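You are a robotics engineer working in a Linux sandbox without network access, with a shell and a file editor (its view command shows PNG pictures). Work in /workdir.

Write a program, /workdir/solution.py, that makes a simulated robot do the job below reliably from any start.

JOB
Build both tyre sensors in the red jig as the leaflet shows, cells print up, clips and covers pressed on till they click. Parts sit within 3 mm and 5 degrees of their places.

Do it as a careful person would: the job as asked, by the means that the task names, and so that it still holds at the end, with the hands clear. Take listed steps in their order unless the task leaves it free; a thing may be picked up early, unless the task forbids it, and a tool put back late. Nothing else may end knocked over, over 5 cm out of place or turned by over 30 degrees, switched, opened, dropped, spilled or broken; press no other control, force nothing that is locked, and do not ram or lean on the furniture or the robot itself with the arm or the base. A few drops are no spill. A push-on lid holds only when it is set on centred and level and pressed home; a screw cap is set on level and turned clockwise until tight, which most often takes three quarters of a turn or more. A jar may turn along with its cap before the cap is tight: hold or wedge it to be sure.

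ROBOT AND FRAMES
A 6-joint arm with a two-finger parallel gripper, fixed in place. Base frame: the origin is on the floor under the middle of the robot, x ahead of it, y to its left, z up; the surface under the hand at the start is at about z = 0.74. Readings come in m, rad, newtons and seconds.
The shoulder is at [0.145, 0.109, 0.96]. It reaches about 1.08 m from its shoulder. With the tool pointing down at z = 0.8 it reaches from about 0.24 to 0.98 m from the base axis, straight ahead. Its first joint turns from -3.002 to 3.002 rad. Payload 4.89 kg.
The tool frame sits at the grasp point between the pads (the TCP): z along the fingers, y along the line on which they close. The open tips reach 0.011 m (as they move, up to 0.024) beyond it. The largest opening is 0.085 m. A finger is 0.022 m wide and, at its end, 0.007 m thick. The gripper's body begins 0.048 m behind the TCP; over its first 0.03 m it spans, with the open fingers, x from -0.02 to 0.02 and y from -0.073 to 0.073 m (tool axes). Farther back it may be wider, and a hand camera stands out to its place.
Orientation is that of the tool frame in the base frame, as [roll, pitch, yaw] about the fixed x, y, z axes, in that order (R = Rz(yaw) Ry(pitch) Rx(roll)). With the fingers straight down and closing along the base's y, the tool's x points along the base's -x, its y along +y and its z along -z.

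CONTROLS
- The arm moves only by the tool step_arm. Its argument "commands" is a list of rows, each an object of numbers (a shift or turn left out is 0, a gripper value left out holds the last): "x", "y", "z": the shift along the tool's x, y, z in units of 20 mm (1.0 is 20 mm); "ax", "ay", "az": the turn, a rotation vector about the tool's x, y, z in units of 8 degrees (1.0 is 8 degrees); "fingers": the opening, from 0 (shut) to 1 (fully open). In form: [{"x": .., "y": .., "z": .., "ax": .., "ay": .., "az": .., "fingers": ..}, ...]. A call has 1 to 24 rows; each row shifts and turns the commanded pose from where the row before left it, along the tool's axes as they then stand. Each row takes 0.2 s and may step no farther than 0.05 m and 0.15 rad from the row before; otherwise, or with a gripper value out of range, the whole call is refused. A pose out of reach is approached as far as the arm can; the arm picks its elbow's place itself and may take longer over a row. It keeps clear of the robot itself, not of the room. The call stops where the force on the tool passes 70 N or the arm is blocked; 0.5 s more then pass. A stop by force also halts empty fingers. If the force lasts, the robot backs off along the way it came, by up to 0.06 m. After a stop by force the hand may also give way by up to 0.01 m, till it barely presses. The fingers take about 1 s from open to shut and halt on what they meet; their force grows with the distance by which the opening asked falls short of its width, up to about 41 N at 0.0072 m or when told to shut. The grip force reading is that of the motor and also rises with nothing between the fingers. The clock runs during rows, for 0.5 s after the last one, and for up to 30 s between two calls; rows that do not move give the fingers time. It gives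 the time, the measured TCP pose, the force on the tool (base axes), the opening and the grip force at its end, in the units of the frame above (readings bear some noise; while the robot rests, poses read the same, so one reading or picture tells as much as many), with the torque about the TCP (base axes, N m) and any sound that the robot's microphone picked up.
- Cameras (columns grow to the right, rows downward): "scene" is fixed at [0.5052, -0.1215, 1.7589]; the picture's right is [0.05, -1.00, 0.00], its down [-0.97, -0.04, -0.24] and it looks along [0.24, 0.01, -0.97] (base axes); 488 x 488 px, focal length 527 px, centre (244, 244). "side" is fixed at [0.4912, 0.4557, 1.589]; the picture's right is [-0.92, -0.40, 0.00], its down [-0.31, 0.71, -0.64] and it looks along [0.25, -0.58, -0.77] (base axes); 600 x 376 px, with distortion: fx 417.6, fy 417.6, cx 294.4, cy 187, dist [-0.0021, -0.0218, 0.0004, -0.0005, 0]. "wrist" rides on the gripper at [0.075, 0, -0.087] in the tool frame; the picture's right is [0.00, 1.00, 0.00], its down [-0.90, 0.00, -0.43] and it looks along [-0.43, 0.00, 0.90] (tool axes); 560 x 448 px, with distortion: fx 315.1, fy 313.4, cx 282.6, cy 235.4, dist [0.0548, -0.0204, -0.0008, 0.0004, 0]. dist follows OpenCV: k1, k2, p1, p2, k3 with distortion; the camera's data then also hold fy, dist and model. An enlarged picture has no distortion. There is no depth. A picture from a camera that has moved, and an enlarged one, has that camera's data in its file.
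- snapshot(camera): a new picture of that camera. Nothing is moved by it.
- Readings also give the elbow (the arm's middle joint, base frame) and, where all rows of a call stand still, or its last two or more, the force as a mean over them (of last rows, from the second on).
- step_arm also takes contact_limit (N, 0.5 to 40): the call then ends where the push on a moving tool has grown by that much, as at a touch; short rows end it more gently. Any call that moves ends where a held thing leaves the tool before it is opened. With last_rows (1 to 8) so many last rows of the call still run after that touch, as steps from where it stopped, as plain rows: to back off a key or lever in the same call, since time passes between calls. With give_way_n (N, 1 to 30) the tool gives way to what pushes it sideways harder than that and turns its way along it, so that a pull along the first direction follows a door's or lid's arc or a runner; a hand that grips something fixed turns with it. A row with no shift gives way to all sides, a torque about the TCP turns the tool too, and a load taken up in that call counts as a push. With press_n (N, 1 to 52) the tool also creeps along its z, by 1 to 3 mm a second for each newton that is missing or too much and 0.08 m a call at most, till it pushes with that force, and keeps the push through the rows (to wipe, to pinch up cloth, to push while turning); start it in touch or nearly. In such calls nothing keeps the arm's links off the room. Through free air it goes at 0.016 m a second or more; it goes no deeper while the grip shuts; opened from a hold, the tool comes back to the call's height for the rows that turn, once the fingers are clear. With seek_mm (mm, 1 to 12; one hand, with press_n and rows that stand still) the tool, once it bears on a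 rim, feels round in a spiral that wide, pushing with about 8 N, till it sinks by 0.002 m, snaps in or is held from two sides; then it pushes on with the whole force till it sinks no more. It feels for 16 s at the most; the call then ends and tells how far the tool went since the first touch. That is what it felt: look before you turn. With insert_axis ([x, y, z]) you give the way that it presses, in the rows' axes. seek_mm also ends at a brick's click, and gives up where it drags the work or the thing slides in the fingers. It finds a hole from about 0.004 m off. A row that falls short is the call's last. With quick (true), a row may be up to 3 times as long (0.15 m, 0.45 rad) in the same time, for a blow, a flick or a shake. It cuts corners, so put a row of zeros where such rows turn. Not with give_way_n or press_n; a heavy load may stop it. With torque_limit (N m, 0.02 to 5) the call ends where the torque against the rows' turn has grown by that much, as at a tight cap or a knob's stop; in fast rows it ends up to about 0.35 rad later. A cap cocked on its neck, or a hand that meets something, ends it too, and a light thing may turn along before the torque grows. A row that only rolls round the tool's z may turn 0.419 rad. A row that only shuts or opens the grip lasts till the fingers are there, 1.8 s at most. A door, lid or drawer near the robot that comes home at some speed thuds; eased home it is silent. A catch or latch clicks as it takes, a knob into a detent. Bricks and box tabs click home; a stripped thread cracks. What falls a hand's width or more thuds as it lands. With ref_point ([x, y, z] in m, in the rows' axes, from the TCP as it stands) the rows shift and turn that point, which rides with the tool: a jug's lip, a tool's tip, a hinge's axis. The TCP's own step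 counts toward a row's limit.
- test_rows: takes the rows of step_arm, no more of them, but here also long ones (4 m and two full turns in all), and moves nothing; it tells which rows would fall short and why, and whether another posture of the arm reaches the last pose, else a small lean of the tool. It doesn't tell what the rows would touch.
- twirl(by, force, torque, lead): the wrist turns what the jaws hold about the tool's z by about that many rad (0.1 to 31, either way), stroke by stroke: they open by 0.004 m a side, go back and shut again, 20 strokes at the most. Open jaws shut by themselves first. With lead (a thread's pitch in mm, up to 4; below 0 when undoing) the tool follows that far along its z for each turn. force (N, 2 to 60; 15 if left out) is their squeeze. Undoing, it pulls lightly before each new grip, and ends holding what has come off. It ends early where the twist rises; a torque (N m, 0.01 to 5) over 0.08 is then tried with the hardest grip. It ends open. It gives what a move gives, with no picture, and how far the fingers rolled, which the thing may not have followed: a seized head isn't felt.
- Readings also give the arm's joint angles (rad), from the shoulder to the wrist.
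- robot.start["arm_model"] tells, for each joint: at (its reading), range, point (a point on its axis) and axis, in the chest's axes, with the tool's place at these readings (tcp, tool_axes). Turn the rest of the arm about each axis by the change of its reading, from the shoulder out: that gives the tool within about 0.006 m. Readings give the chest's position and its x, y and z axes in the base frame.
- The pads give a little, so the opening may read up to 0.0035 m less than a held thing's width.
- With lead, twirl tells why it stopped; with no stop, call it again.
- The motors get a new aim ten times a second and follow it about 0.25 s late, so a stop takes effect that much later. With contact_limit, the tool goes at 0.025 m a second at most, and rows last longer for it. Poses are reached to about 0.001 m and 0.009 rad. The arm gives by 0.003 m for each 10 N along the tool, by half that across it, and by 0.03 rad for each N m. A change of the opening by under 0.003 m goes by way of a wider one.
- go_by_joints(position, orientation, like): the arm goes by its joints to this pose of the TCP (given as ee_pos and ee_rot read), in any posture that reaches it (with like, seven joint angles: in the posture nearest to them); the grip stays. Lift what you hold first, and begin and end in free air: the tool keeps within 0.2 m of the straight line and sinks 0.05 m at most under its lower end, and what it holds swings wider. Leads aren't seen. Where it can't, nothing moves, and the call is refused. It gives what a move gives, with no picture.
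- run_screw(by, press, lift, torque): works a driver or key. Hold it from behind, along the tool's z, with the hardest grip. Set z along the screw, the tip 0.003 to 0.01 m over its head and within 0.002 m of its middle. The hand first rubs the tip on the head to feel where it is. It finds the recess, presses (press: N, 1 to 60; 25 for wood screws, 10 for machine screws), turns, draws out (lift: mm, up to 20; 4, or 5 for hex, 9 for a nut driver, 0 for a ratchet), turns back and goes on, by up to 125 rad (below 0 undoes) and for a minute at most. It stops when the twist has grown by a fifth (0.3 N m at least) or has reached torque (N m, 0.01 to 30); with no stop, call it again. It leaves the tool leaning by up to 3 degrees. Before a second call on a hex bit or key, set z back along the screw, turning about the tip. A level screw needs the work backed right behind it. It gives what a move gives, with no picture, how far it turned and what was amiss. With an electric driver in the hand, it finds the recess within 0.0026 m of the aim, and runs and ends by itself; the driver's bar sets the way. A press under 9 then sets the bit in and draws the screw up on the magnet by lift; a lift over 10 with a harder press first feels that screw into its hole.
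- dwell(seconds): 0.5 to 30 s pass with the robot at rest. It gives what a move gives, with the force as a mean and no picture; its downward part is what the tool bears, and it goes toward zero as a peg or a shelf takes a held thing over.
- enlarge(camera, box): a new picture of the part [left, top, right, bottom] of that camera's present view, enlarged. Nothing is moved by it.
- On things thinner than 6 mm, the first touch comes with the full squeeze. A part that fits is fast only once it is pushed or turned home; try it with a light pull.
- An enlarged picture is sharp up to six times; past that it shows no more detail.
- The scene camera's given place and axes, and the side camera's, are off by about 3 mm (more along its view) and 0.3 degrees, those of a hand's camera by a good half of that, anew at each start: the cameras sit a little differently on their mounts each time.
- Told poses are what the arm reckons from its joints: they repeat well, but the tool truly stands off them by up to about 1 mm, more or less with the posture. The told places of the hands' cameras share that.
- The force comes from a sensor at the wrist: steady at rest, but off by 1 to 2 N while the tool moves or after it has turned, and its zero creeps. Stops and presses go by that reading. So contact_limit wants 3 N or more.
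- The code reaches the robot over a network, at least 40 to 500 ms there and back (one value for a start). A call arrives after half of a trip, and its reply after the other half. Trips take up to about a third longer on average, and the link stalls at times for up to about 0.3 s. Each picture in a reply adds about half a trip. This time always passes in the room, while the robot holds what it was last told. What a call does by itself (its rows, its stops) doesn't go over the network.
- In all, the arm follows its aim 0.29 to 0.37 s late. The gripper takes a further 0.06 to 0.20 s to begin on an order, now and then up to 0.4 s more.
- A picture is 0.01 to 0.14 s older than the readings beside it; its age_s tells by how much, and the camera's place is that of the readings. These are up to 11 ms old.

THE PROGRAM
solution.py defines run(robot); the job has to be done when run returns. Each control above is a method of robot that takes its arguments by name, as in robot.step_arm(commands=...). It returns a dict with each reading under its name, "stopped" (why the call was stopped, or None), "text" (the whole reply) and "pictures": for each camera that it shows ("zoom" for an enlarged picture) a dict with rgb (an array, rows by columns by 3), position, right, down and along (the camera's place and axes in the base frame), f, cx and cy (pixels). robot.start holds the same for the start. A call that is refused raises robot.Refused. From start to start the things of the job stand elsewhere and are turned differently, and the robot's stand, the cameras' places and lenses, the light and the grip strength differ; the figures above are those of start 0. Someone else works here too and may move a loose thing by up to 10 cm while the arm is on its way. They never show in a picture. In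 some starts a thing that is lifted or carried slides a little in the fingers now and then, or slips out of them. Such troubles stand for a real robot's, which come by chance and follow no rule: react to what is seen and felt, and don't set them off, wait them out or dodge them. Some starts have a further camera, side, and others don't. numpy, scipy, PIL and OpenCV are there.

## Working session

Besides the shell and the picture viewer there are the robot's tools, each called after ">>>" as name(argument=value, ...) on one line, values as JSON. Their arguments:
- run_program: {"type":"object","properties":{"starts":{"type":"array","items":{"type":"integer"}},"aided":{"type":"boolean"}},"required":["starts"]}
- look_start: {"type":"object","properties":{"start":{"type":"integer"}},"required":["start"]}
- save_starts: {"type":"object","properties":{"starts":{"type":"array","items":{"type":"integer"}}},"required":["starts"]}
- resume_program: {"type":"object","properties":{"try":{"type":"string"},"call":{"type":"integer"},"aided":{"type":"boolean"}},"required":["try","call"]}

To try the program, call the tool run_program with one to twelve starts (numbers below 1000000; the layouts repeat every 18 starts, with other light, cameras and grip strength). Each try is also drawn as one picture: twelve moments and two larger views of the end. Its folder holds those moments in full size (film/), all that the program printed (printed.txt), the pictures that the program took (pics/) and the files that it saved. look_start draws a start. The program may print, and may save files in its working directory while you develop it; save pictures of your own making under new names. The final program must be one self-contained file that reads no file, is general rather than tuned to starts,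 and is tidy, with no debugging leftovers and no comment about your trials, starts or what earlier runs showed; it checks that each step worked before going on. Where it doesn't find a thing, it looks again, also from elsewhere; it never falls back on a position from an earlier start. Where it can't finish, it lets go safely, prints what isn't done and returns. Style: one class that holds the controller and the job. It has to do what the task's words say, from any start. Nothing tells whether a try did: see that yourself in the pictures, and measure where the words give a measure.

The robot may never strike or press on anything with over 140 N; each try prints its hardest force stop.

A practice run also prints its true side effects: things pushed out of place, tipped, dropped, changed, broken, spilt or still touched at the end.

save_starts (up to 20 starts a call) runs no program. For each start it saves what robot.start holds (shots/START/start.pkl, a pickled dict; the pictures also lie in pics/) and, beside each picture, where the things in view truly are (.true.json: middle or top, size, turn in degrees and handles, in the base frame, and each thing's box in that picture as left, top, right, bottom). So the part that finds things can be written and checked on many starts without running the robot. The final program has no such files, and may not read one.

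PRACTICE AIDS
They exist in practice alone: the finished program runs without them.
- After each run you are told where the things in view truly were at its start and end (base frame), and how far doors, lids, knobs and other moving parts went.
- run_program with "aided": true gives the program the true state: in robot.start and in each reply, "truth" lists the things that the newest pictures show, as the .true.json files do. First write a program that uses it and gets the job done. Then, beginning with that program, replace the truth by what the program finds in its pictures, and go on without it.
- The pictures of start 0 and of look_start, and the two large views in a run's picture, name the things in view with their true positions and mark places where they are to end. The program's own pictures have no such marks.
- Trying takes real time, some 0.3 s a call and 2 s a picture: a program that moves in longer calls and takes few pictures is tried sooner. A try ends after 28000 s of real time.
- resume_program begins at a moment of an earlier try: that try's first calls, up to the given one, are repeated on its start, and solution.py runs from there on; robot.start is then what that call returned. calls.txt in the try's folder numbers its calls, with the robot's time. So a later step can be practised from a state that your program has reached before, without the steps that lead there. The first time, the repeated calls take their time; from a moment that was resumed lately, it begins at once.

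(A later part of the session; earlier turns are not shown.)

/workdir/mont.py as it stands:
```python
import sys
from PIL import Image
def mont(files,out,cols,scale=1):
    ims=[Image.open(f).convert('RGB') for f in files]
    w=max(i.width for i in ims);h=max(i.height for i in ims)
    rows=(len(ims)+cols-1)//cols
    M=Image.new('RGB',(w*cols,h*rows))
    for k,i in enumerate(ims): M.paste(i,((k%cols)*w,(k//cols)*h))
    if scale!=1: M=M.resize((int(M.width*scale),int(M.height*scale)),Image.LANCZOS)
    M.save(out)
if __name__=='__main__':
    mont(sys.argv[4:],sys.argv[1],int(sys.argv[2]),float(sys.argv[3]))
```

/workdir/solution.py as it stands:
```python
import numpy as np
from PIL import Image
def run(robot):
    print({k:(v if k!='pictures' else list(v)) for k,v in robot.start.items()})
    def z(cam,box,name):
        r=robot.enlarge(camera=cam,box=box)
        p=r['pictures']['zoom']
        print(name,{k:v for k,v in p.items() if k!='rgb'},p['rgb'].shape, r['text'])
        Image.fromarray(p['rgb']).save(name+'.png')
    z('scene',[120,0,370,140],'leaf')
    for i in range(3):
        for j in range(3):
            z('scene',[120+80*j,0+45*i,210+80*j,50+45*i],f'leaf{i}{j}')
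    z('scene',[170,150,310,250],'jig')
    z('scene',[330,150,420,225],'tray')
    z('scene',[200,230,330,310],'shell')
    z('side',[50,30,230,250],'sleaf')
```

>>> look_start(start=1)

```text
time: 0.0
ee_pos: [0.5564, 0.0658, 1.0786]
ee_rot: [-3.14, 0.0, 3.141]
ft_force: [0.0, 0.0, 0.0]
moment: [0.0, 0.0, 0.0]
opening: 0.0852
grip_force: 0.0
joint angles: [-0.138, -0.01, 0.0, 1.745, 1.737, 1.573, -0.14]
elbow: [0.057, 0.0082, 1.385]
chest position: [-0.0001, 0.0001, 0.9601]
chest axes: [[1.0, -0.0002, 0.0], [0.0002, 1.0, 0.0], [0.0, 0.0, 1.0]]
pictures: runs/003_start1/pics/000_scene.png, runs/003_start1/pics/000_wrist.png, runs/003_start1/pics/000_side.png
```

```bash
cd /workdir; mkdir -p dev; cat > dev/base.py <<'E'
import numpy as np, pickle, cv2, time
from scipy.spatial.transform import Rotation as Rot
from PIL import Image
def Rz(a): return Rot.from_euler('z',a).as_matrix()
def Ry(a): return Rot.from_euler('y',a).as_matrix()
def Rx(a): return Rot.from_euler('x',a).as_matrix()
DOWN=np.diag([-1.,1,-1])
D=np.radians
class B:
    def __init__(s,robot):
        s.robot=robot; s.take(robot.start); s.p=s.pos.copy(); s.R=s.rot.copy(); s.n=0
    def take(s,r):
        s.r=r; s.pos=np.array(r['ee_pos']); s.rot=Rot.from_euler('xyz',r['ee_rot']).as_matrix(); return r
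    def move(s,p,R=None,fingers=None,step=0.04,hold=0,**kw):
        R=s.R if R is None else R; p=np.array(p,float)
        rv=Rot.from_matrix(s.R.T@R).as_rotvec()
        n=int(max(1,np.ceil(np.linalg.norm(p-s.p)/step),np.ceil(np.linalg.norm(rv)/0.14)))
        rows=[];Rc=s.R;d=(p-s.p)/n
        for i in range(n):
            t=Rc.T@d/0.02;a=rv/n/D(8)
            row=dict(x=t[0],y=t[1],z=t[2],ax=a[0],ay=a[1],az=a[2])
            if fingers is not None: row['fingers']=fingers
            rows.append({k:float(v) for k,v in row.items()});Rc=Rc@Rot.from_rotvec(rv/n).as_matrix()
        rows+=[{'x':0.0}]*hold
        for i in range(0,len(rows),24):
            r=s.take(s.robot.step_arm(commands=rows[i:i+24],**kw))
        s.p=p;s.R=R
        print('move',np.round(p,4),'err',np.round((s.pos-p)*1e3,2),np.round(np.degrees(Rot.from_matrix(s.rot@R.T).as_rotvec()),2),r['stopped'],r['ft_force'],r['opening'],r['grip_force'],list(r.get('pictures',{})),r['time'])
        if r['stopped']: s.p=s.pos.copy();s.R=s.rot.copy()
        return r
    def cam(s):
        pos=s.pos+s.rot@np.array([0.075,0,-0.087])
        Rc=s.rot@np.array([[0,1,0],[-0.9015,0,-0.4328],[-0.4328,0,0.9015]]).T
        return pos,Rc
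    def zoom(s,pt,half,name):
        pos,Rc=s.cam();c=Rc.T@(np.array(pt)-pos)
        u=282.6+315*c[0]/c[2];v=235.4+313.4*c[1]/c[2];h=315*half/c[2]
        box=[max(0,u-h*1.25),max(0,v-h),min(560,u+h*1.25),min(448,v+h)]
        r=s.robot.enlarge(camera='wrist',box=[int(b) for b in box]);p=dict(r['pictures']['zoom'])
        p['ee_pos']=s.pos;p['ee_R']=s.rot;p['truth']=r.get('truth')
        Image.fromarray(p['rgb']).save(name+'.png');pickle.dump(p,open(name+'.pkl','wb'))
        print(name,box,r['text'],p['f'],p['cx'],p['cy'])
    def aim(s,pt,yaw,tilt,dist):
        """camera axis through pt; tilt of the tool about its y axis"""
        R=Rz(yaw)@DOWN@Ry(tilt)
        campos=np.array(pt)-dist*R@np.array([-0.4328,0,0.9015])
        return campos-R@np.array([0.075,0,-0.087]),R
E
cat > dev/e1.py <<'E'
def run(robot):
    b=B(robot)
    shell=[0.688,-0.09,0.748];clip=[0.671,-0.26,0.745];cover=[0.643,0.052,0.746]
    for name,pt,half in (('shell',shell,0.045),('clip',clip,0.016),('cover',cover,0.04)):
        for k,(yaw,tilt) in enumerate(((0,25.6),(0,-20),(90,-20),(-90,-20))):
            if name=='cover' and k>1: continue
            p,R=b.aim(pt,D(yaw),D(tilt),0.19)
            p[2]=max(p[2],0.80)
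            b.move(p+[0,0,0.0],R,hold=1)
            b.zoom(pt,half,f'{name}{k}')
            if k==2: b.move(b.p+[0,0,0.03],DOWN)
        b.move(b.p+[0,0,0.05],DOWN)
    print(b.r['text'])
    for name,pt,half in (('board',[0.875,-0.357,0.764],0.02),('cell',[0.883,-0.31,0.763],0.02),('jig',[0.83,-0.05,0.752],0.05)):
        for k,(yaw,tilt) in enumerate(((0,0),(0,-20),(-80,-20))):
            p,R=b.aim(pt,D(yaw),D(tilt),0.19)
            b.move(p,R,hold=1)
            b.zoom(pt,half,f'{name}{k}')
        b.move(b.p+[-0.03,0,0.05],DOWN)
    b.move(b.p,fingers=0,hold=6)
    r=robot.snapshot(camera='wrist');Image.fromarray(r['pictures']['wrist']['rgb']).save('shut.png')
    print(r.keys())
E
cat dev/base.py dev/e1.py > solution.py
```

```text
(no output)
```

>>> run_program(starts=[0])

```text
start 0: the program ran to its end; ended at 80 s after 48 calls; force stops 0; side effects: none; picture: runs/004_start0/film.png
truly, at the start (base frame, m): sensor shell middle [0.688, -0.09, 0.752], turned 179.0 degrees; radio board middle [0.875, -0.357, 0.764], turned -101.0 degrees; button cell middle [0.883, -0.31, 0.762], turned -101.0 degrees; sensor shell middle [0.883, 0.229, 0.752], turned 26.0 degrees; radio board middle [0.916, -0.365, 0.764], turned -101.0 degrees; button cell middle [0.925, -0.317, 0.762], turned -101.0 degrees; contact clip middle [0.767, -0.2, 0.742], turned -89.0 degrees; snap cover middle [0.826, 0.108, 0.746], turned 137.0 degrees; contact clip middle [0.671, -0.26, 0.742], turned 154.0 degrees; snap cover middle [0.643, 0.052, 0.746], turned 118.0 degrees
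truly, at the end (base frame, m): sensor shell middle [0.688, -0.09, 0.752], turned 179.0 degrees; radio board middle [0.875, -0.357, 0.764], turned -101.0 degrees; button cell middle [0.883, -0.31, 0.762], turned -101.0 degrees; sensor shell middle [0.883, 0.229, 0.752], turned 26.0 degrees; radio board middle [0.916, -0.365, 0.764], turned -101.0 degrees; button cell middle [0.925, -0.317, 0.762], turned -101.0 degrees; contact clip middle [0.767, -0.2, 0.742], turned -89.0 degrees; snap cover middle [0.826, 0.108, 0.746], turned 137.0 degrees; contact clip middle [0.671, -0.26, 0.742], turned 154.0 degrees; snap cover middle [0.643, 0.052, 0.746], turned 118.0 degrees; leaflet middle [1.102, -0.098, 0.873], turned -88.0 degrees; small parts stand middle [0.894, -0.365, 0.75], turned -101.0 degrees
97850850885), np.float64(268.98642846682526)] 6.72 times; it has an f, cx and cy of its own 2116.2 273.8 225.4
move [ 0.8388 -0.3219  0.8907] err [-1.31 -0.88 -0.23] [0.03 0.11 0.02] None [-0.2, 0.3, -0.4] 0.0851 0.0 [] 56.3
move [ 0.8758 -0.31    0.8473] err [-0.57 -0.5   0.01] [ 0.03  0.17 -0.09] None [-0.6, -0.3, 0.7] 0.0851 0.1 [] 57.6
cell0 [np.float64(241.99431796044973), np.float64(203.52642489968088), np.float64(324.7363276867966), np.float64(269.7200326807584)] 6.72 times; it has an f, cx and cy of its own 2116.2 280.5 218.7
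move [ 0.8474 -0.31    0.8397] err [-0.38 -0.4  -0.53] [-0.3   0.12 -0.13] None [-0.5, 0.2, 0.2] 0.0851 0.1 [] 59.5
cell1 [np.float64(242.60970813698708), np.float64(203.56527490222732), np.float64(325.5216772227606), np.float64(269.89485017084615)] 6.72 times; it has an f, cx and cy of its own 2116.2 273.8 218.7
move [ 0.8768 -0.2749  0.8397] err [-0.71 -0.58 -0.03] [-0.03  0.19 -0.15] None [-2.8, 0.9, -0.3] 0.0851 0.1 [] 62.8
cell2 [np.float64(242.9937574417299), np.float64(201.707614424158), np.float64(326.03690881130194), np.float64(268.14213551981567)] 6.62 times; it has an f, cx and cy of its own 2085.0 270.6 228.7
move [ 0.8468 -0.2749  0.8897] err [-0.91 -0.08 -0.33] [-0.02 -0.11  0.09] None [0.3, -0.2, -0.5] 0.0851 0.0 [] 66.1
move [ 0.8228 -0.05    0.8363] err [-0.57 -0.4  -0.59] [-0.02 -0.    0.03] None [0.4, 0.3, 1.0] 0.0851 0.0 [] 68.2
jig0 [np.float64(179.54272291736459), np.float64(153.6482925465461), np.float64(387.0834039728172), np.float64(319.68083739090815)] 2.68 times; it has an f, cx and cy of its own 844.0 278.9 220.9
move [ 0.7944 -0.05    0.8287] err [-0.18 -0.6  -0.63] [ 0.09  0.   -0.06] None [-0.1, -0.2, 0.5] 0.0851 0.0 [] 70.1
jig1 [np.float64(179.6832145280574), np.float64(153.3245829406345), np.float64(387.2558261258332), np.float64(319.3826722188552)] 2.68 times; it has an f, cx and cy of its own 844.0 278.9 220.9
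move [ 0.8238 -0.0149  0.8287] err [-0.41 -0.58 -0.53] [-0.01  0.09 -0.05] None [-3.1, 0.2, 0.1] 0.0851 0.0 [] 73.4
jig2 [np.float64(179.6733483264568), np.float64(152.24317953079756), np.float64(387.7021481167734), np.float64(318.6662193630508)] 2.68 times; it has an f, cx and cy of its own 844.0 278.9 223.5
move [ 0.7938 -0.0149  0.8787] err [ 0.19  0.02 -0.63] [-0.02  0.   -0.32] None [0.4, 0.8, 0.2] 0.0851 0.1 [] 76.7
move [ 0.7938 -0.0149  0.8787] err [ 0.19 -0.08 -0.73] [ 0.09  0.11 -0.32] None [0.0, -0.2, 0.2] 0.0 31.3 [] 80.0
dict_keys(['stopped', 'text', 'taken', 'pictures'])
```

```bash
cd /workdir; R=runs/004_start0; grep -v np.float $R/printed.txt | head -45; head -20 $R/calls.txt; python3 mont.py /tmp/a.png 2 1.6 $R/shell?.png; python3 mont.py /tmp/b.png 2 1.4 $R/clip?.png;  python3 mont.py /tmp/c.png 3 1.1 $R/board?.png $R/jig?.png $R/cover?.png $R/shut.png
```

```text
move [ 0.7179 -0.09    0.8271] err [-0.7   0.1  -0.54] [-0.19  0.24 -0.  ] None [-0.2, -0.2, 1.0] 0.0851 0.0 [] 2.5
move [ 0.6524 -0.09    0.8247] err [-0.68 -0.1  -0.33] [ 0.19 -0.11 -0.02] None [-0.2, 0.7, -1.4] 0.0851 0.0 [] 5.0
move [ 0.688  -0.1256  0.8247] err [ 0.    0.02 -0.43] [-0.   -0.19  0.03] None [0.8, -0.2, 0.2] 0.0851 0.0 [] 8.7
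move [ 0.688  -0.1256  0.8547] err [-0.4   0.42 -0.13] [-0.09 -0.06 -0.03] None [-0.3, 0.3, 0.7] 0.0851 0.2 [] 12.2
move [ 0.688  -0.0544  0.8247] err [-0.3   0.08 -0.13] [-0.11 -0.09  0.04] None [-2.1, 0.5, 0.6] 0.0851 0.0 [] 15.5
move [ 0.688  -0.0544  0.8747] err [-0.1   0.08 -0.33] [0.15 0.   0.09] None [0.3, 0.1, -0.2] 0.0851 0.1 [] 19.0
move [ 0.7009 -0.26    0.8241] err [-0.2  -0.6  -0.14] [0.03 0.18 0.02] None [0.5, 0.5, 1.5] 0.0851 0.1 [] 21.1
move [ 0.6354 -0.26    0.8217] err [-0.28 -0.2   0.17] [-0.19  0.23  0.14] None [-0.4, -0.6, -0.9] 0.0851 0.0 [] 23.6
move [ 0.671  -0.2956  0.8217] err [ 0.1  -0.18  0.37] [-0.    0.3   0.33] None [0.8, -0.7, -0.6] 0.0851 0.1 [] 27.3
move [ 0.671  -0.2956  0.8517] err [ 0.4  -0.08  0.77] [ 0.21  0.29 -0.03] None [0.0, 0.0, -0.3] 0.0851 0.1 [] 30.8
move [ 0.671  -0.2244  0.8217] err [-0.5   0.18 -0.33] [-0.23  0.41  0.15] None [-1.6, 0.6, 0.3] 0.0851 0.2 [] 34.1
move [ 0.671  -0.2244  0.8717] err [-0.1  -0.22  0.27] [-0.32  0.23  0.09] None [0.1, -0.2, -0.2] 0.0851 0.0 [] 37.6
move [0.6729 0.052  0.8251] err [-0.3  -0.7  -0.24] [0.13 0.01 0.14] None [0.9, 0.6, 0.9] 0.0851 0.1 [] 40.1
move [0.6074 0.052  0.8227] err [-0.38 -0.3   0.67] [-0.02  0.29 -0.03] None [-0.2, 0.2, -0.3] 0.0851 0.1 [] 42.6
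move [0.6074 0.052  0.8727] err [-1.18 -0.9   0.37] [ 0.09 -0.   -0.09] None [-0.9, -0.2, 0.0] 0.0851 0.0 [] 44.3
time: 44.3
ee_pos: [0.6062, 0.0511, 0.8731]
ee_rot: [3.14, 0.0, 3.14]
ft_force: [-0.9, -0.2, 0.0]
moment: [0.02, -0.1, 0.01]
opening: 0.0851
grip_force: 0.0
joint angles: [-0.155, 0.311, 0.0, 1.951, 2.262, 1.569, -0.154]
elbow: [0.189, -0.013, 1.3651]
joints allow a turn about the tool's z of: [3.142, -2.793]
chest position: [0.0, -0.0001, 0.96]
chest axes: [[1.0, 0.0, 0.0], [0.0, 1.0, 0.0], [0.0, 0.0, 1.0]]
move [ 0.8678 -0.357   0.8483] err [-1.47 -1.6  -0.49] [ 0.21 -0.   -0.09] None [-0.9, 0.4, 0.6] 0.0851 0.0 [] 47.9
move [ 0.8394 -0.357   0.8407] err [-0.78 -1.3  -0.33] [ 0.09  0.12 -0.06] None [-0.5, 0.3, -0.5] 0.0851 0.1 [] 49.7
move [ 0.8688 -0.3219  0.8407] err [-0.91 -0.68 -0.73] [ 0.01 -0.02 -0.07] None [-2.4, 0.6, 0.5] 0.0851 0.1 [] 53.0
move [ 0.8388 -0.3219  0.8907] err [-1.31 -0.88 -0.23] [0.03 0.11 0.02] None [-0.2, 0.3, -0.4] 0.0851 0.0 [] 56.3
move [ 0.8758 -0.31    0.8473] err [-0.57 -0.5   0.01] [ 0.03  0.17 -0.09] None [-0.6, -0.3, 0.7] 0.0851 0.1 [] 57.6
move [ 0.8474 -0.31    0.8397] err [-0.38 -0.4  -0.53] [-0.3   0.12 -0.13] None [-0.5, 0.2, 0.2] 0.0851 0.1 [] 59.5
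move [ 0.8768 -0.2749  0.8397] err [-0.71 -0.58 -0.03] [-0.03  0.19 -0.15] None [-2.8, 0.9, -0.3] 0.0851 0.1 [] 62.8
move [ 0.8468 -0.2749  0.8897] err [-0.91 -0.08 -0.33] [-0.02 -0.11  0.09] None [0.3, -0.2, -0.5] 0.0851 0.0 [] 66.1
move [ 0.8228 -0.05    0.8363] err [-0.57 -0.4  -0.59] [-0.02 -0.    0.03] None [0.4, 0.3, 1.0] 0.0851 0.0 [] 68.2
move [ 0.7944 -0.05    0.8287] err [-0.18 -0.6  -0.63] [ 0.09  0.   -0.06] None [-0.1, -0.2, 0.5] 0.0851 0.0 [] 70.1
move [ 0.8238 -0.0149  0.8287] err [-0.41 -0.58 -0.53] [-0.01  0.09 -0.05] None [-3.1, 0.2, 0.1] 0.0851 0.0 [] 73.4
move [ 0.7938 -0.0149  0.8787] err [ 0.19  0.02 -0.63] [-0.02  0.   -0.32] None [0.4, 0.8, 0.2] 0.0851 0.1 [] 76.7
move [ 0.7938 -0.0149  0.8787] err [ 0.19 -0.08 -0.73] [ 0.09  0.11 -0.32] None [0.0, -0.2, 0.2] 0.0 31.3 [] 80.0
dict_keys(['stopped', 'text', 'taken', 'pictures'])
1 2.5 s step_arm
2 2.6 s enlarge
3 5.0 s step_arm
4 5.1 s enlarge
5 8.7 s step_arm
6 8.8 s enlarge
7 12.2 s step_arm
8 15.5 s step_arm
9 15.6 s enlarge
10 19.0 s step_arm
11 21.1 s step_arm
12 21.2 s enlarge
13 23.6 s step_arm
14 23.7 s enlarge
15 27.3 s step_arm
16 27.4 s enlarge
17 30.8 s step_arm
18 34.1 s step_arm
19 34.2 s enlarge
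20 37.6 s step_arm
```

View /tmp/a.png

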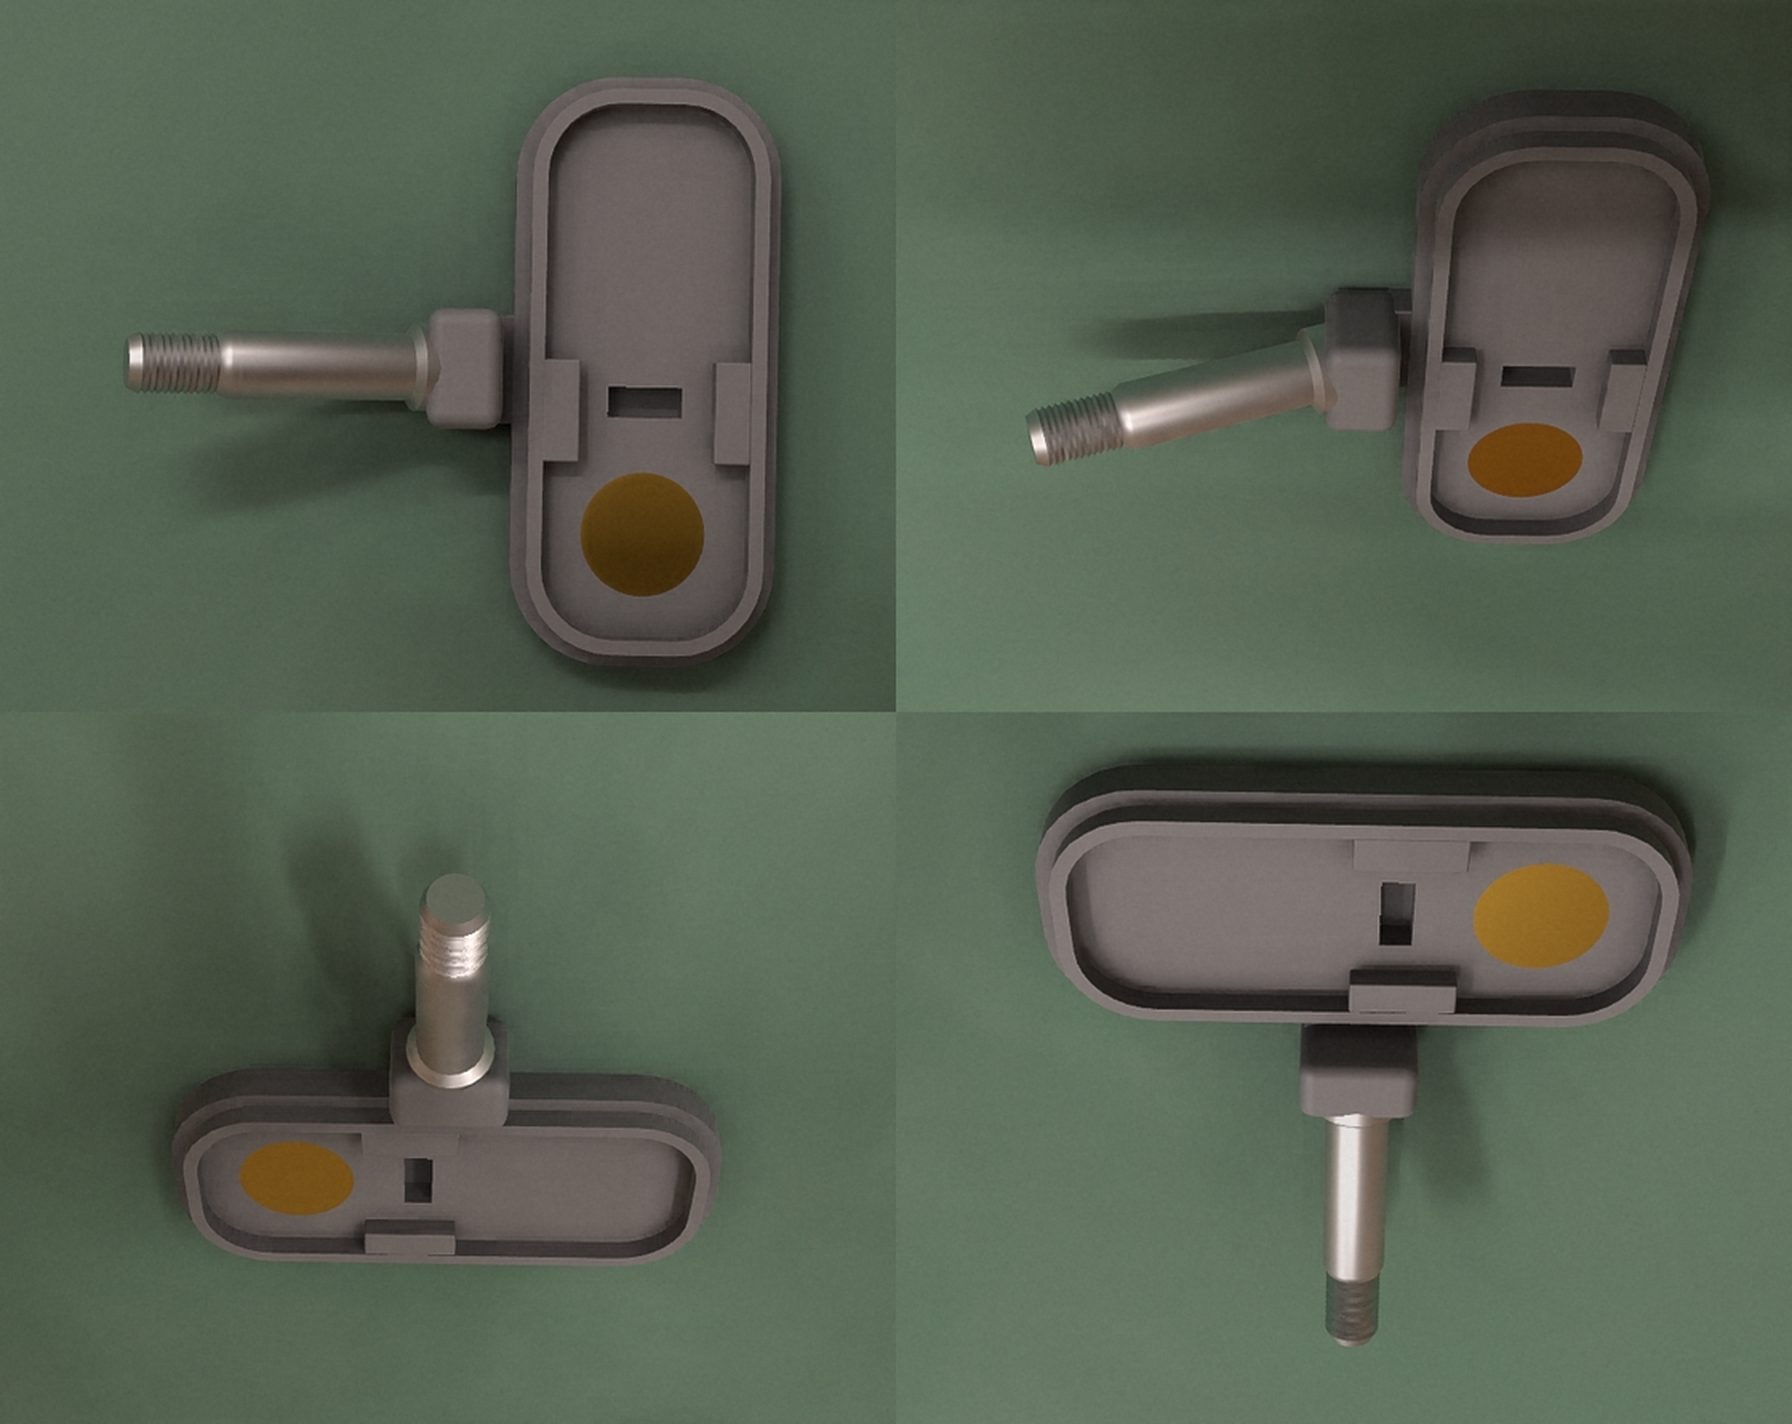

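View /tmp/b.png

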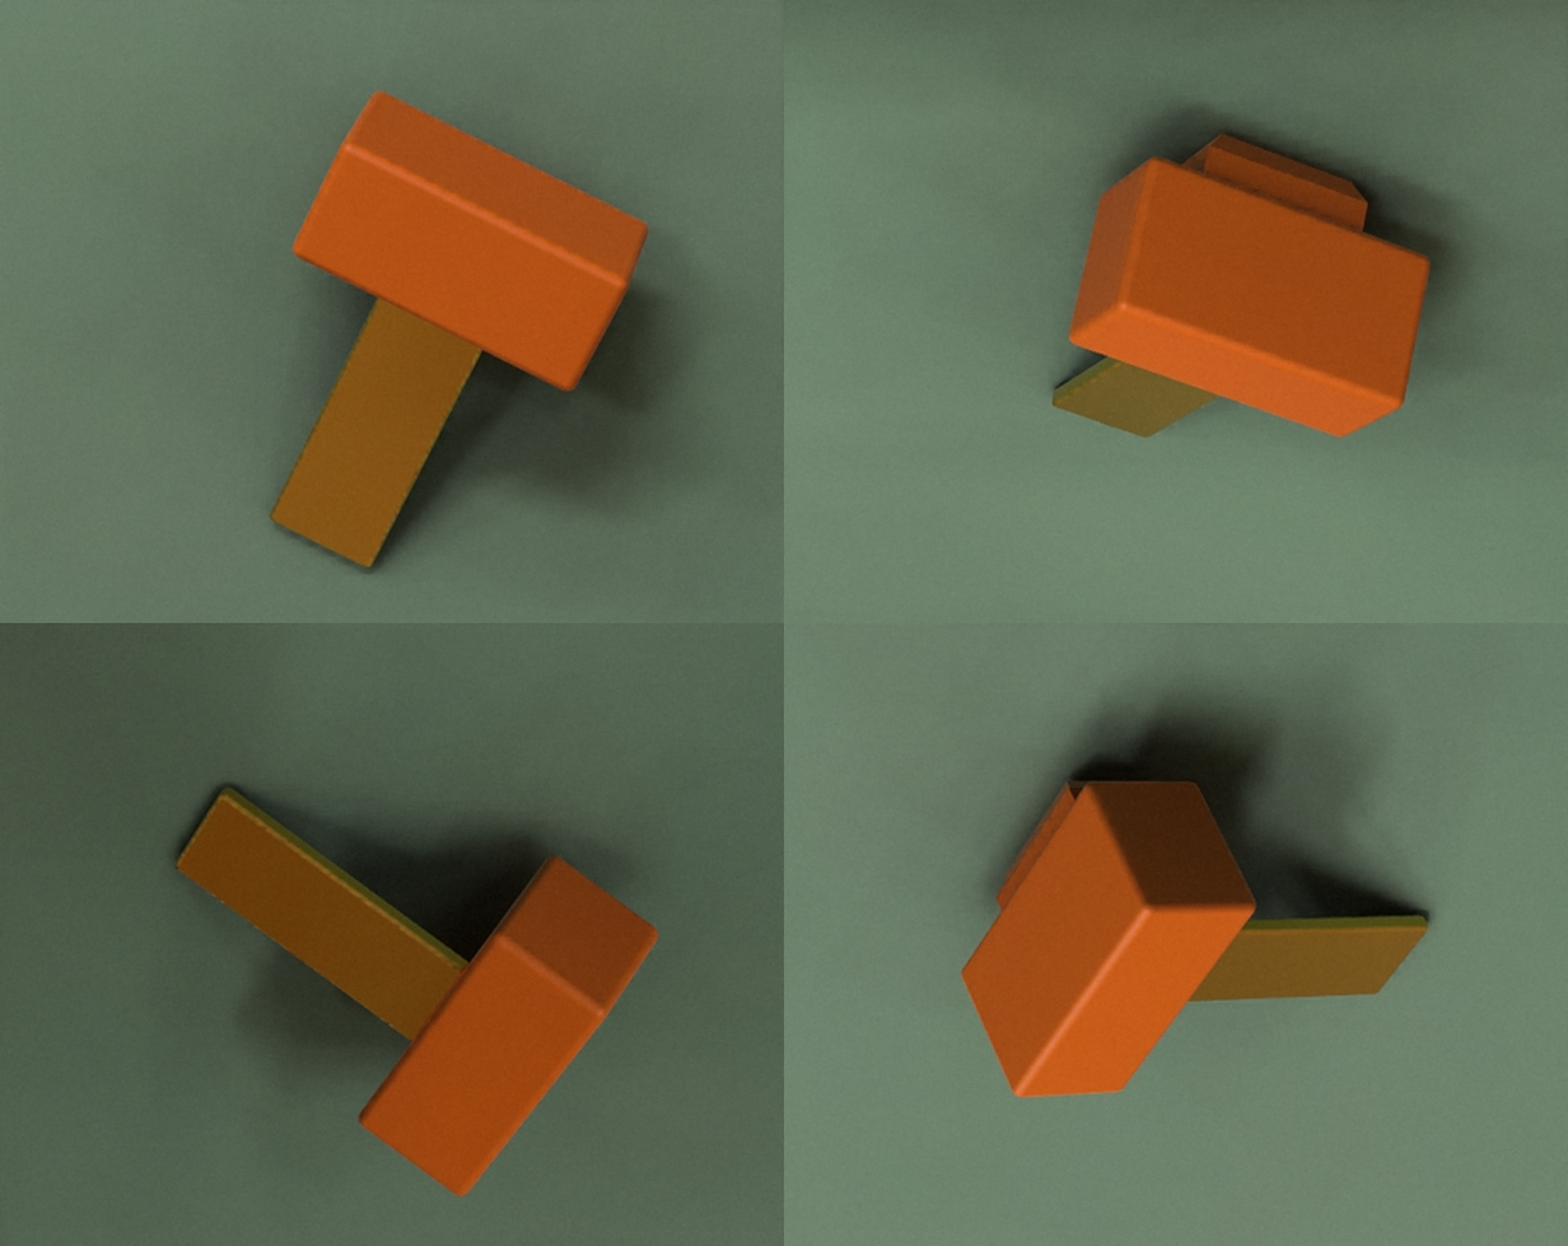

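View /tmp/c.png

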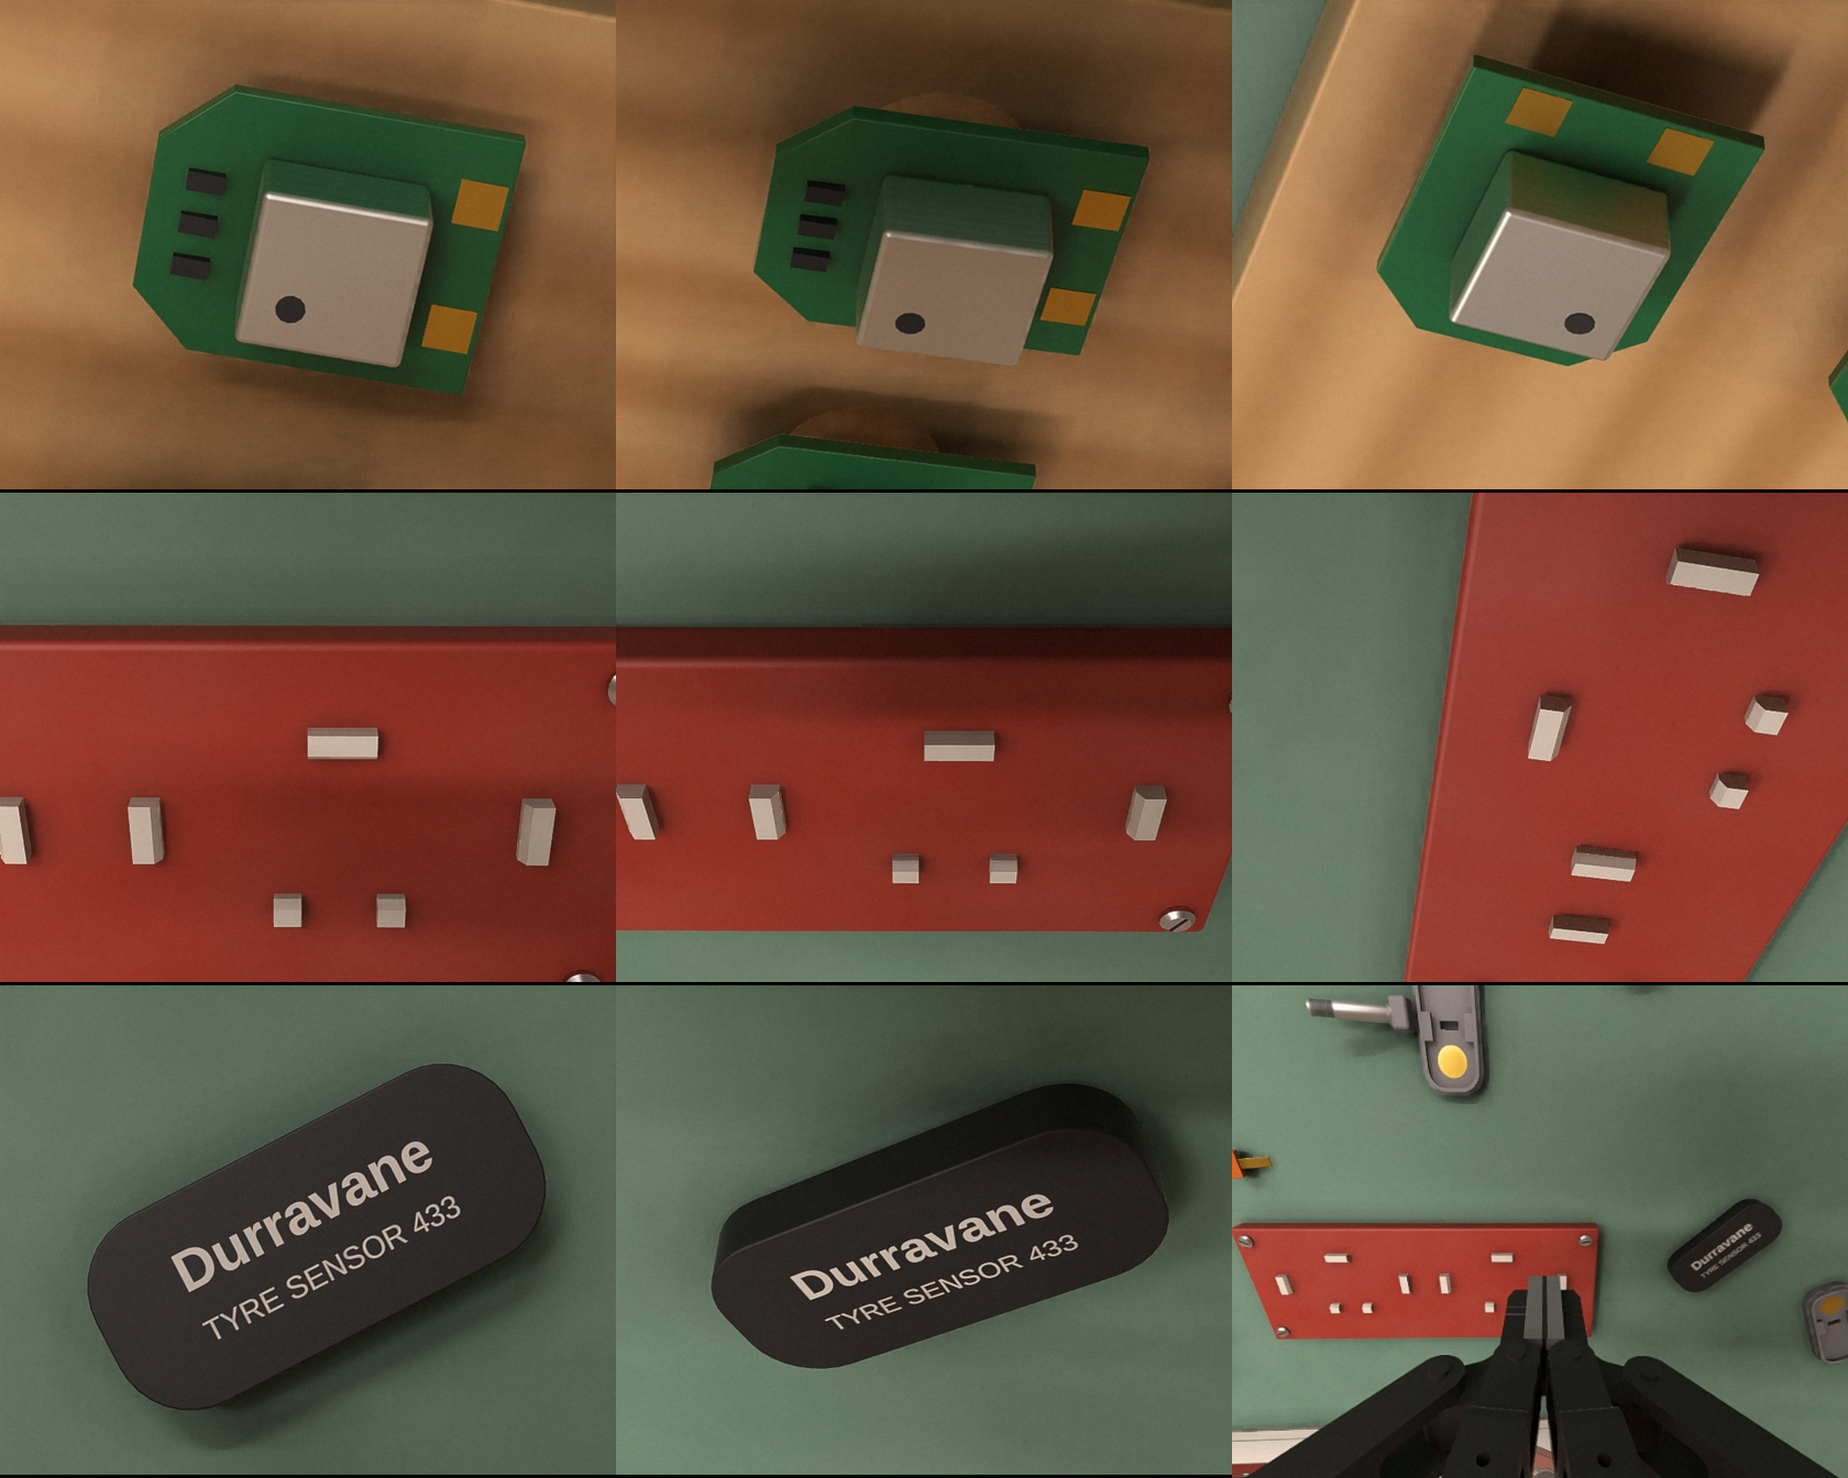

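```bash
cd /workdir; cat > dev/tri.py <<'E'
import pickle,numpy as np
from scipy.optimize import least_squares
from scipy.spatial.transform import Rotation as Rot
np.set_printoptions(precision=2,suppress=True,linewidth=150)
R='runs/004_start0/'
def solve(name,pts,scale,tile,org,yaw,cols,first=0,tilt=0):
    V={}
    for k in range(4):
        try: V[k]=pickle.load(open(R+f'{name}{k}.pkl','rb'))
        except: pass
    names=list(pts)
    Rm=Rot.from_euler('yz',[tilt,yaw],degrees=True).as_matrix()
    def res(x):
        out=[]
        off=x[:12].reshape(4,3);P=x[12:].reshape(-1,3)
        for i,n in enumerate(names):
            for k,(u,v) in pts[n].items():
                p=V[k];kk=k+first
                u=(u-(kk%cols)*tile[0])/scale;v=(v-(kk//cols)*tile[1])/scale
                c=np.array([p['right'],p['down'],p['along']])@(np.array(org)+Rm@P[i]/1e3-p['position']-off[k]/1e3)
                out+=[p['cx']+p['f']*c[0]/c[2]-u,p['cy']+p['f']*c[1]/c[2]-v]
        return np.r_[out,off.ravel()/2]
    s=least_squares(res,np.zeros(12+3*len(names)))
    print(name,'rms',np.sqrt(np.mean(s.fun**2)),s.x[:12])
    for n,p in zip(names,s.x[12:].reshape(-1,3)): print('  ',n,p)
solve('shell',{
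 'slotA':{0:(608,387),1:(1502,367),2:(433,1159),3:(1380,945)},
 'slotB':{0:(682,388),1:(1575,368),2:(431,1203),3:(1380,883)},
 'slotC':{0:(682,417),1:(1573,387),2:(404,1202),3:(1415,883)},
 'slotD':{0:(608,416),1:(1501,386),2:(405,1159),3:(1412,945)},
 'gA':{0:(579,360),1:(1476,362),3:(1350,985)},
 'gB':{0:(578,461),1:(1471,430),3:(1456,987)},
 'gC':{0:(716,363),1:(1612,364),2:(455,1235),3:(1353,870)},
 'gD':{0:(715,464),1:(1600,431),2:(366,1234),3:(1468,872)},
 'gAfoot':{1:(1475,348),3:(1351,969)},
 'pad':{0:(642,535),1:(1525,460),2:(297,1178),3:(1541,916)},
 'tip':{0:(127,362),1:(1031,439),2:(455,899)},
 'blkA':{0:(432,311),1:(1327,352),3:(1305,1115)},
 'blkB':{0:(501,311),1:(1398,352),2:(507,1125),3:(1302,1066)},
 'blkC':{0:(499,428),1:(1396,428),2:(392,1124),3:(1418,1067)},
 },1.6,(896,712),[0.688,-0.09,0.74],179,2)
solve('clip',{
 'topBackL':{0:(346,147),1:(1124,302),2:(602,1016),3:(1017,1096)},
 'topBackR':{0:(627,287),1:(1402,404),2:(502,935),3:(1147,908)},
 'topFrontL':{0:(293,250),1:(1070,342),3:(1126,1090)},
 'topFrontR':{0:(572,391),1:(1342,437),3:(1256,906)},
 'botBackL':{0:(380,91),1:(1154,157),3:(962,972)},
 'botBackR':{0:(648,225),1:(1430,262),3:(1086,783)},
 'tongueL':{0:(271,518),1:(1053,403),3:(1379,993)},
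 'tongueR':{0:(372,568),1:(1146,437),3:(1427,925)},
 },1.4,(784,623),[0.671,-0.26,0.74],154,2) if 0 else 0
solve('clip',{
 'topBackL':{0:(346,147),1:(1124,302),2:(462,1196),3:(1147,908)},
 'topBackR':{0:(627,287),1:(1402,404),2:(602,1016),3:(1017,1096)},
 'topFrontL':{0:(293,250),1:(1070,342),2:(359,1120),3:(1256,906)},
 'topFrontR':{0:(572,391),1:(1342,437),2:(502,935),3:(1126,1090)},
 'botBackL':{0:(380,91),1:(1154,157),3:(1086,783)},
 'botBackR':{0:(648,225),1:(1430,262),2:(658,934),3:(962,972)},
 'tongueL':{0:(271,518),1:(1053,403),2:(177,866),3:(1427,925)},
 'tongueR':{0:(372,568),1:(1146,437),2:(225,795),3:(1379,993)},
 'pegL':{1:(1206,148),3:(1070,783)},
 },1.4,(784,623),[0.671,-0.26,0.74],154,2,tilt=-26)
solve('board',{
 'c1':{0:(525,142),1:(1149,158),2:(1763,148)},
 'c2':{0:(463,395),1:(1081,354),2:(1475,68)},
 'c3':{0:(237,92),1:(855,118),2:(1647,342)},
 'c4':{0:(160,137),1:(778,155),2:(1569,366)},
 'c5':{0:(133,285),1:(754,272),2:(1417,328)},
 'c6':{0:(185,349),1:(808,321),2:(1378,270)},
 'can1':{0:(432,219),1:(1053,254),2:(1670,253)},
 'can2':{0:(401,367),1:(1018,365),2:(1506,211)},
 'can3':{0:(266,193),1:(885,231),2:(1608,360)},
 'can4':{0:(236,341),1:(856,345),2:(1450,320)},
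 'dot':{0:(290,309),1:(910,323),2:(1579,323)},
 },1.1,(616,492),[0.875,-0.357,0.76],-101,3) if 0 else 0
solve('board',{
 'c1':{0:(525,142),1:(1149,158),2:(1475,68)},
 'c2':{0:(463,395),1:(1081,354),2:(1763,148)},
 'c3':{0:(237,92),1:(855,118),2:(1378,270)},
 'c4':{0:(160,137),1:(778,155),2:(1417,328)},
 'c5':{0:(133,285),1:(754,272),2:(1569,366)},
 'c6':{0:(185,349),1:(808,321),2:(1647,342)},
 'c1b':{0:(525,135),1:(1149,147),2:(1475,56)},
 'can1':{0:(432,219),1:(1053,254),2:(1506,211)},
 'can2':{0:(401,367),1:(1018,365),2:(1670,253)},
 'can3':{0:(266,193),1:(885,231),2:(1450,320)},
 'can4':{0:(236,341),1:(856,345),2:(1608,360)},
 'dot':{0:(290,309),1:(910,323),2:(1579,323)},
 'padA':{0:(462,180),1:(1083,190),2:(1507,121)},
 'padB':{0:(501,232),1:(1121,231),2:(1572,102)},
 'padC':{0:(431,305),1:(1049,288),2:(1647,161)},
 'padD':{0:(467,353),1:(1087,325),2:(1713,143)},
 'smd1':{0:(206,183),1:(824,195)},
 'smd2':{0:(197,226),1:(817,228)},
 },1.1,(616,492),[0.875,-0.357,0.76],-101,3)
E
python3 dev/tri.py; R=runs/004_start0; python3 mont.py /tmp/a.png 3 1 $R/cell?.png
```

```text
shell rms 0.39421114928142553 [-0.43 -0.21 -0.32  0.39 -0.01 -0.43  0.56 -0.15  0.79 -0.53  0.37 -0.03]
   slotA [ -2.82 -20.49   5.69]
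   slotB [ -2.75 -29.91   5.78]
   slotC [ -6.59 -30.     5.65]
   slotD [ -6.58 -20.6    5.64]
   gA [  0.62 -16.56   8.32]
   gB [-12.05 -16.69   8.58]
   gC [  0.56 -33.81   8.36]
   gD [-12.18 -33.87   8.43]
   gAfoot [  0.5  -16.66   5.63]
   pad [-21.63 -25.18   5.47]
   tip [-0.57 37.69 20.78]
   blkA [ 6.21  2.12 12.29]
   blkB [ 6.49 -6.44 12.17]
   blkC [-7.92 -6.55 12.03]
clip rms 46.167756641773806 [ -8.06  10.78 -18.67  22.53  11.54 -16.06  -6.29 -13.76  39.93  -8.18  -8.56  -5.2 ]
   topBackL [25.6  -5.84 14.17]
   topBackR [ 30.91 -10.62  17.37]
   topFrontL [19.56 -5.92 14.12]
   topFrontR [ 24.86 -10.57  17.  ]
   botBackL [21.96 -4.12  3.55]
   botBackR [ 30.82 -10.37  10.84]
   tongueL [ 6.58 -7.49 12.41]
   tongueR [ 8.51 -9.04 13.41]
   pegL [20.73 -6.81  3.32]
board rms 0.44882353902850003 [ 0.06 -0.21 -0.17  0.38 -0.18 -0.05 -0.44  0.39  0.23 -0.    0.   -0.  ]
   c1 [-15.81 -12.3    2.4 ]
   c2 [-16.05  11.78   2.47]
   c3 [  8.19 -12.19   2.27]
   c4 [13.66 -7.02  2.32]
   c5 [13.66  6.9   2.26]
   c6 [ 8.26 12.01  2.4 ]
   c1b [-15.9  -12.37   1.13]
   can1 [-8.75 -7.13  9.43]
   can2 [-9.03  6.46  9.46]
   can3 [ 4.76 -6.87  9.13]
   can4 [4.71 6.82 9.13]
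   dot [0.93 2.79 9.61]
   padA [-11.46  -8.01   2.43]
   padB [-15.58  -4.23   2.89]
   padC [-11.41   3.83   2.47]
   padD [-15.48   7.62   2.83]
   smd1 [ 9.34 -4.08  3.14]
   smd2 [9.33 0.01 2.94]
```

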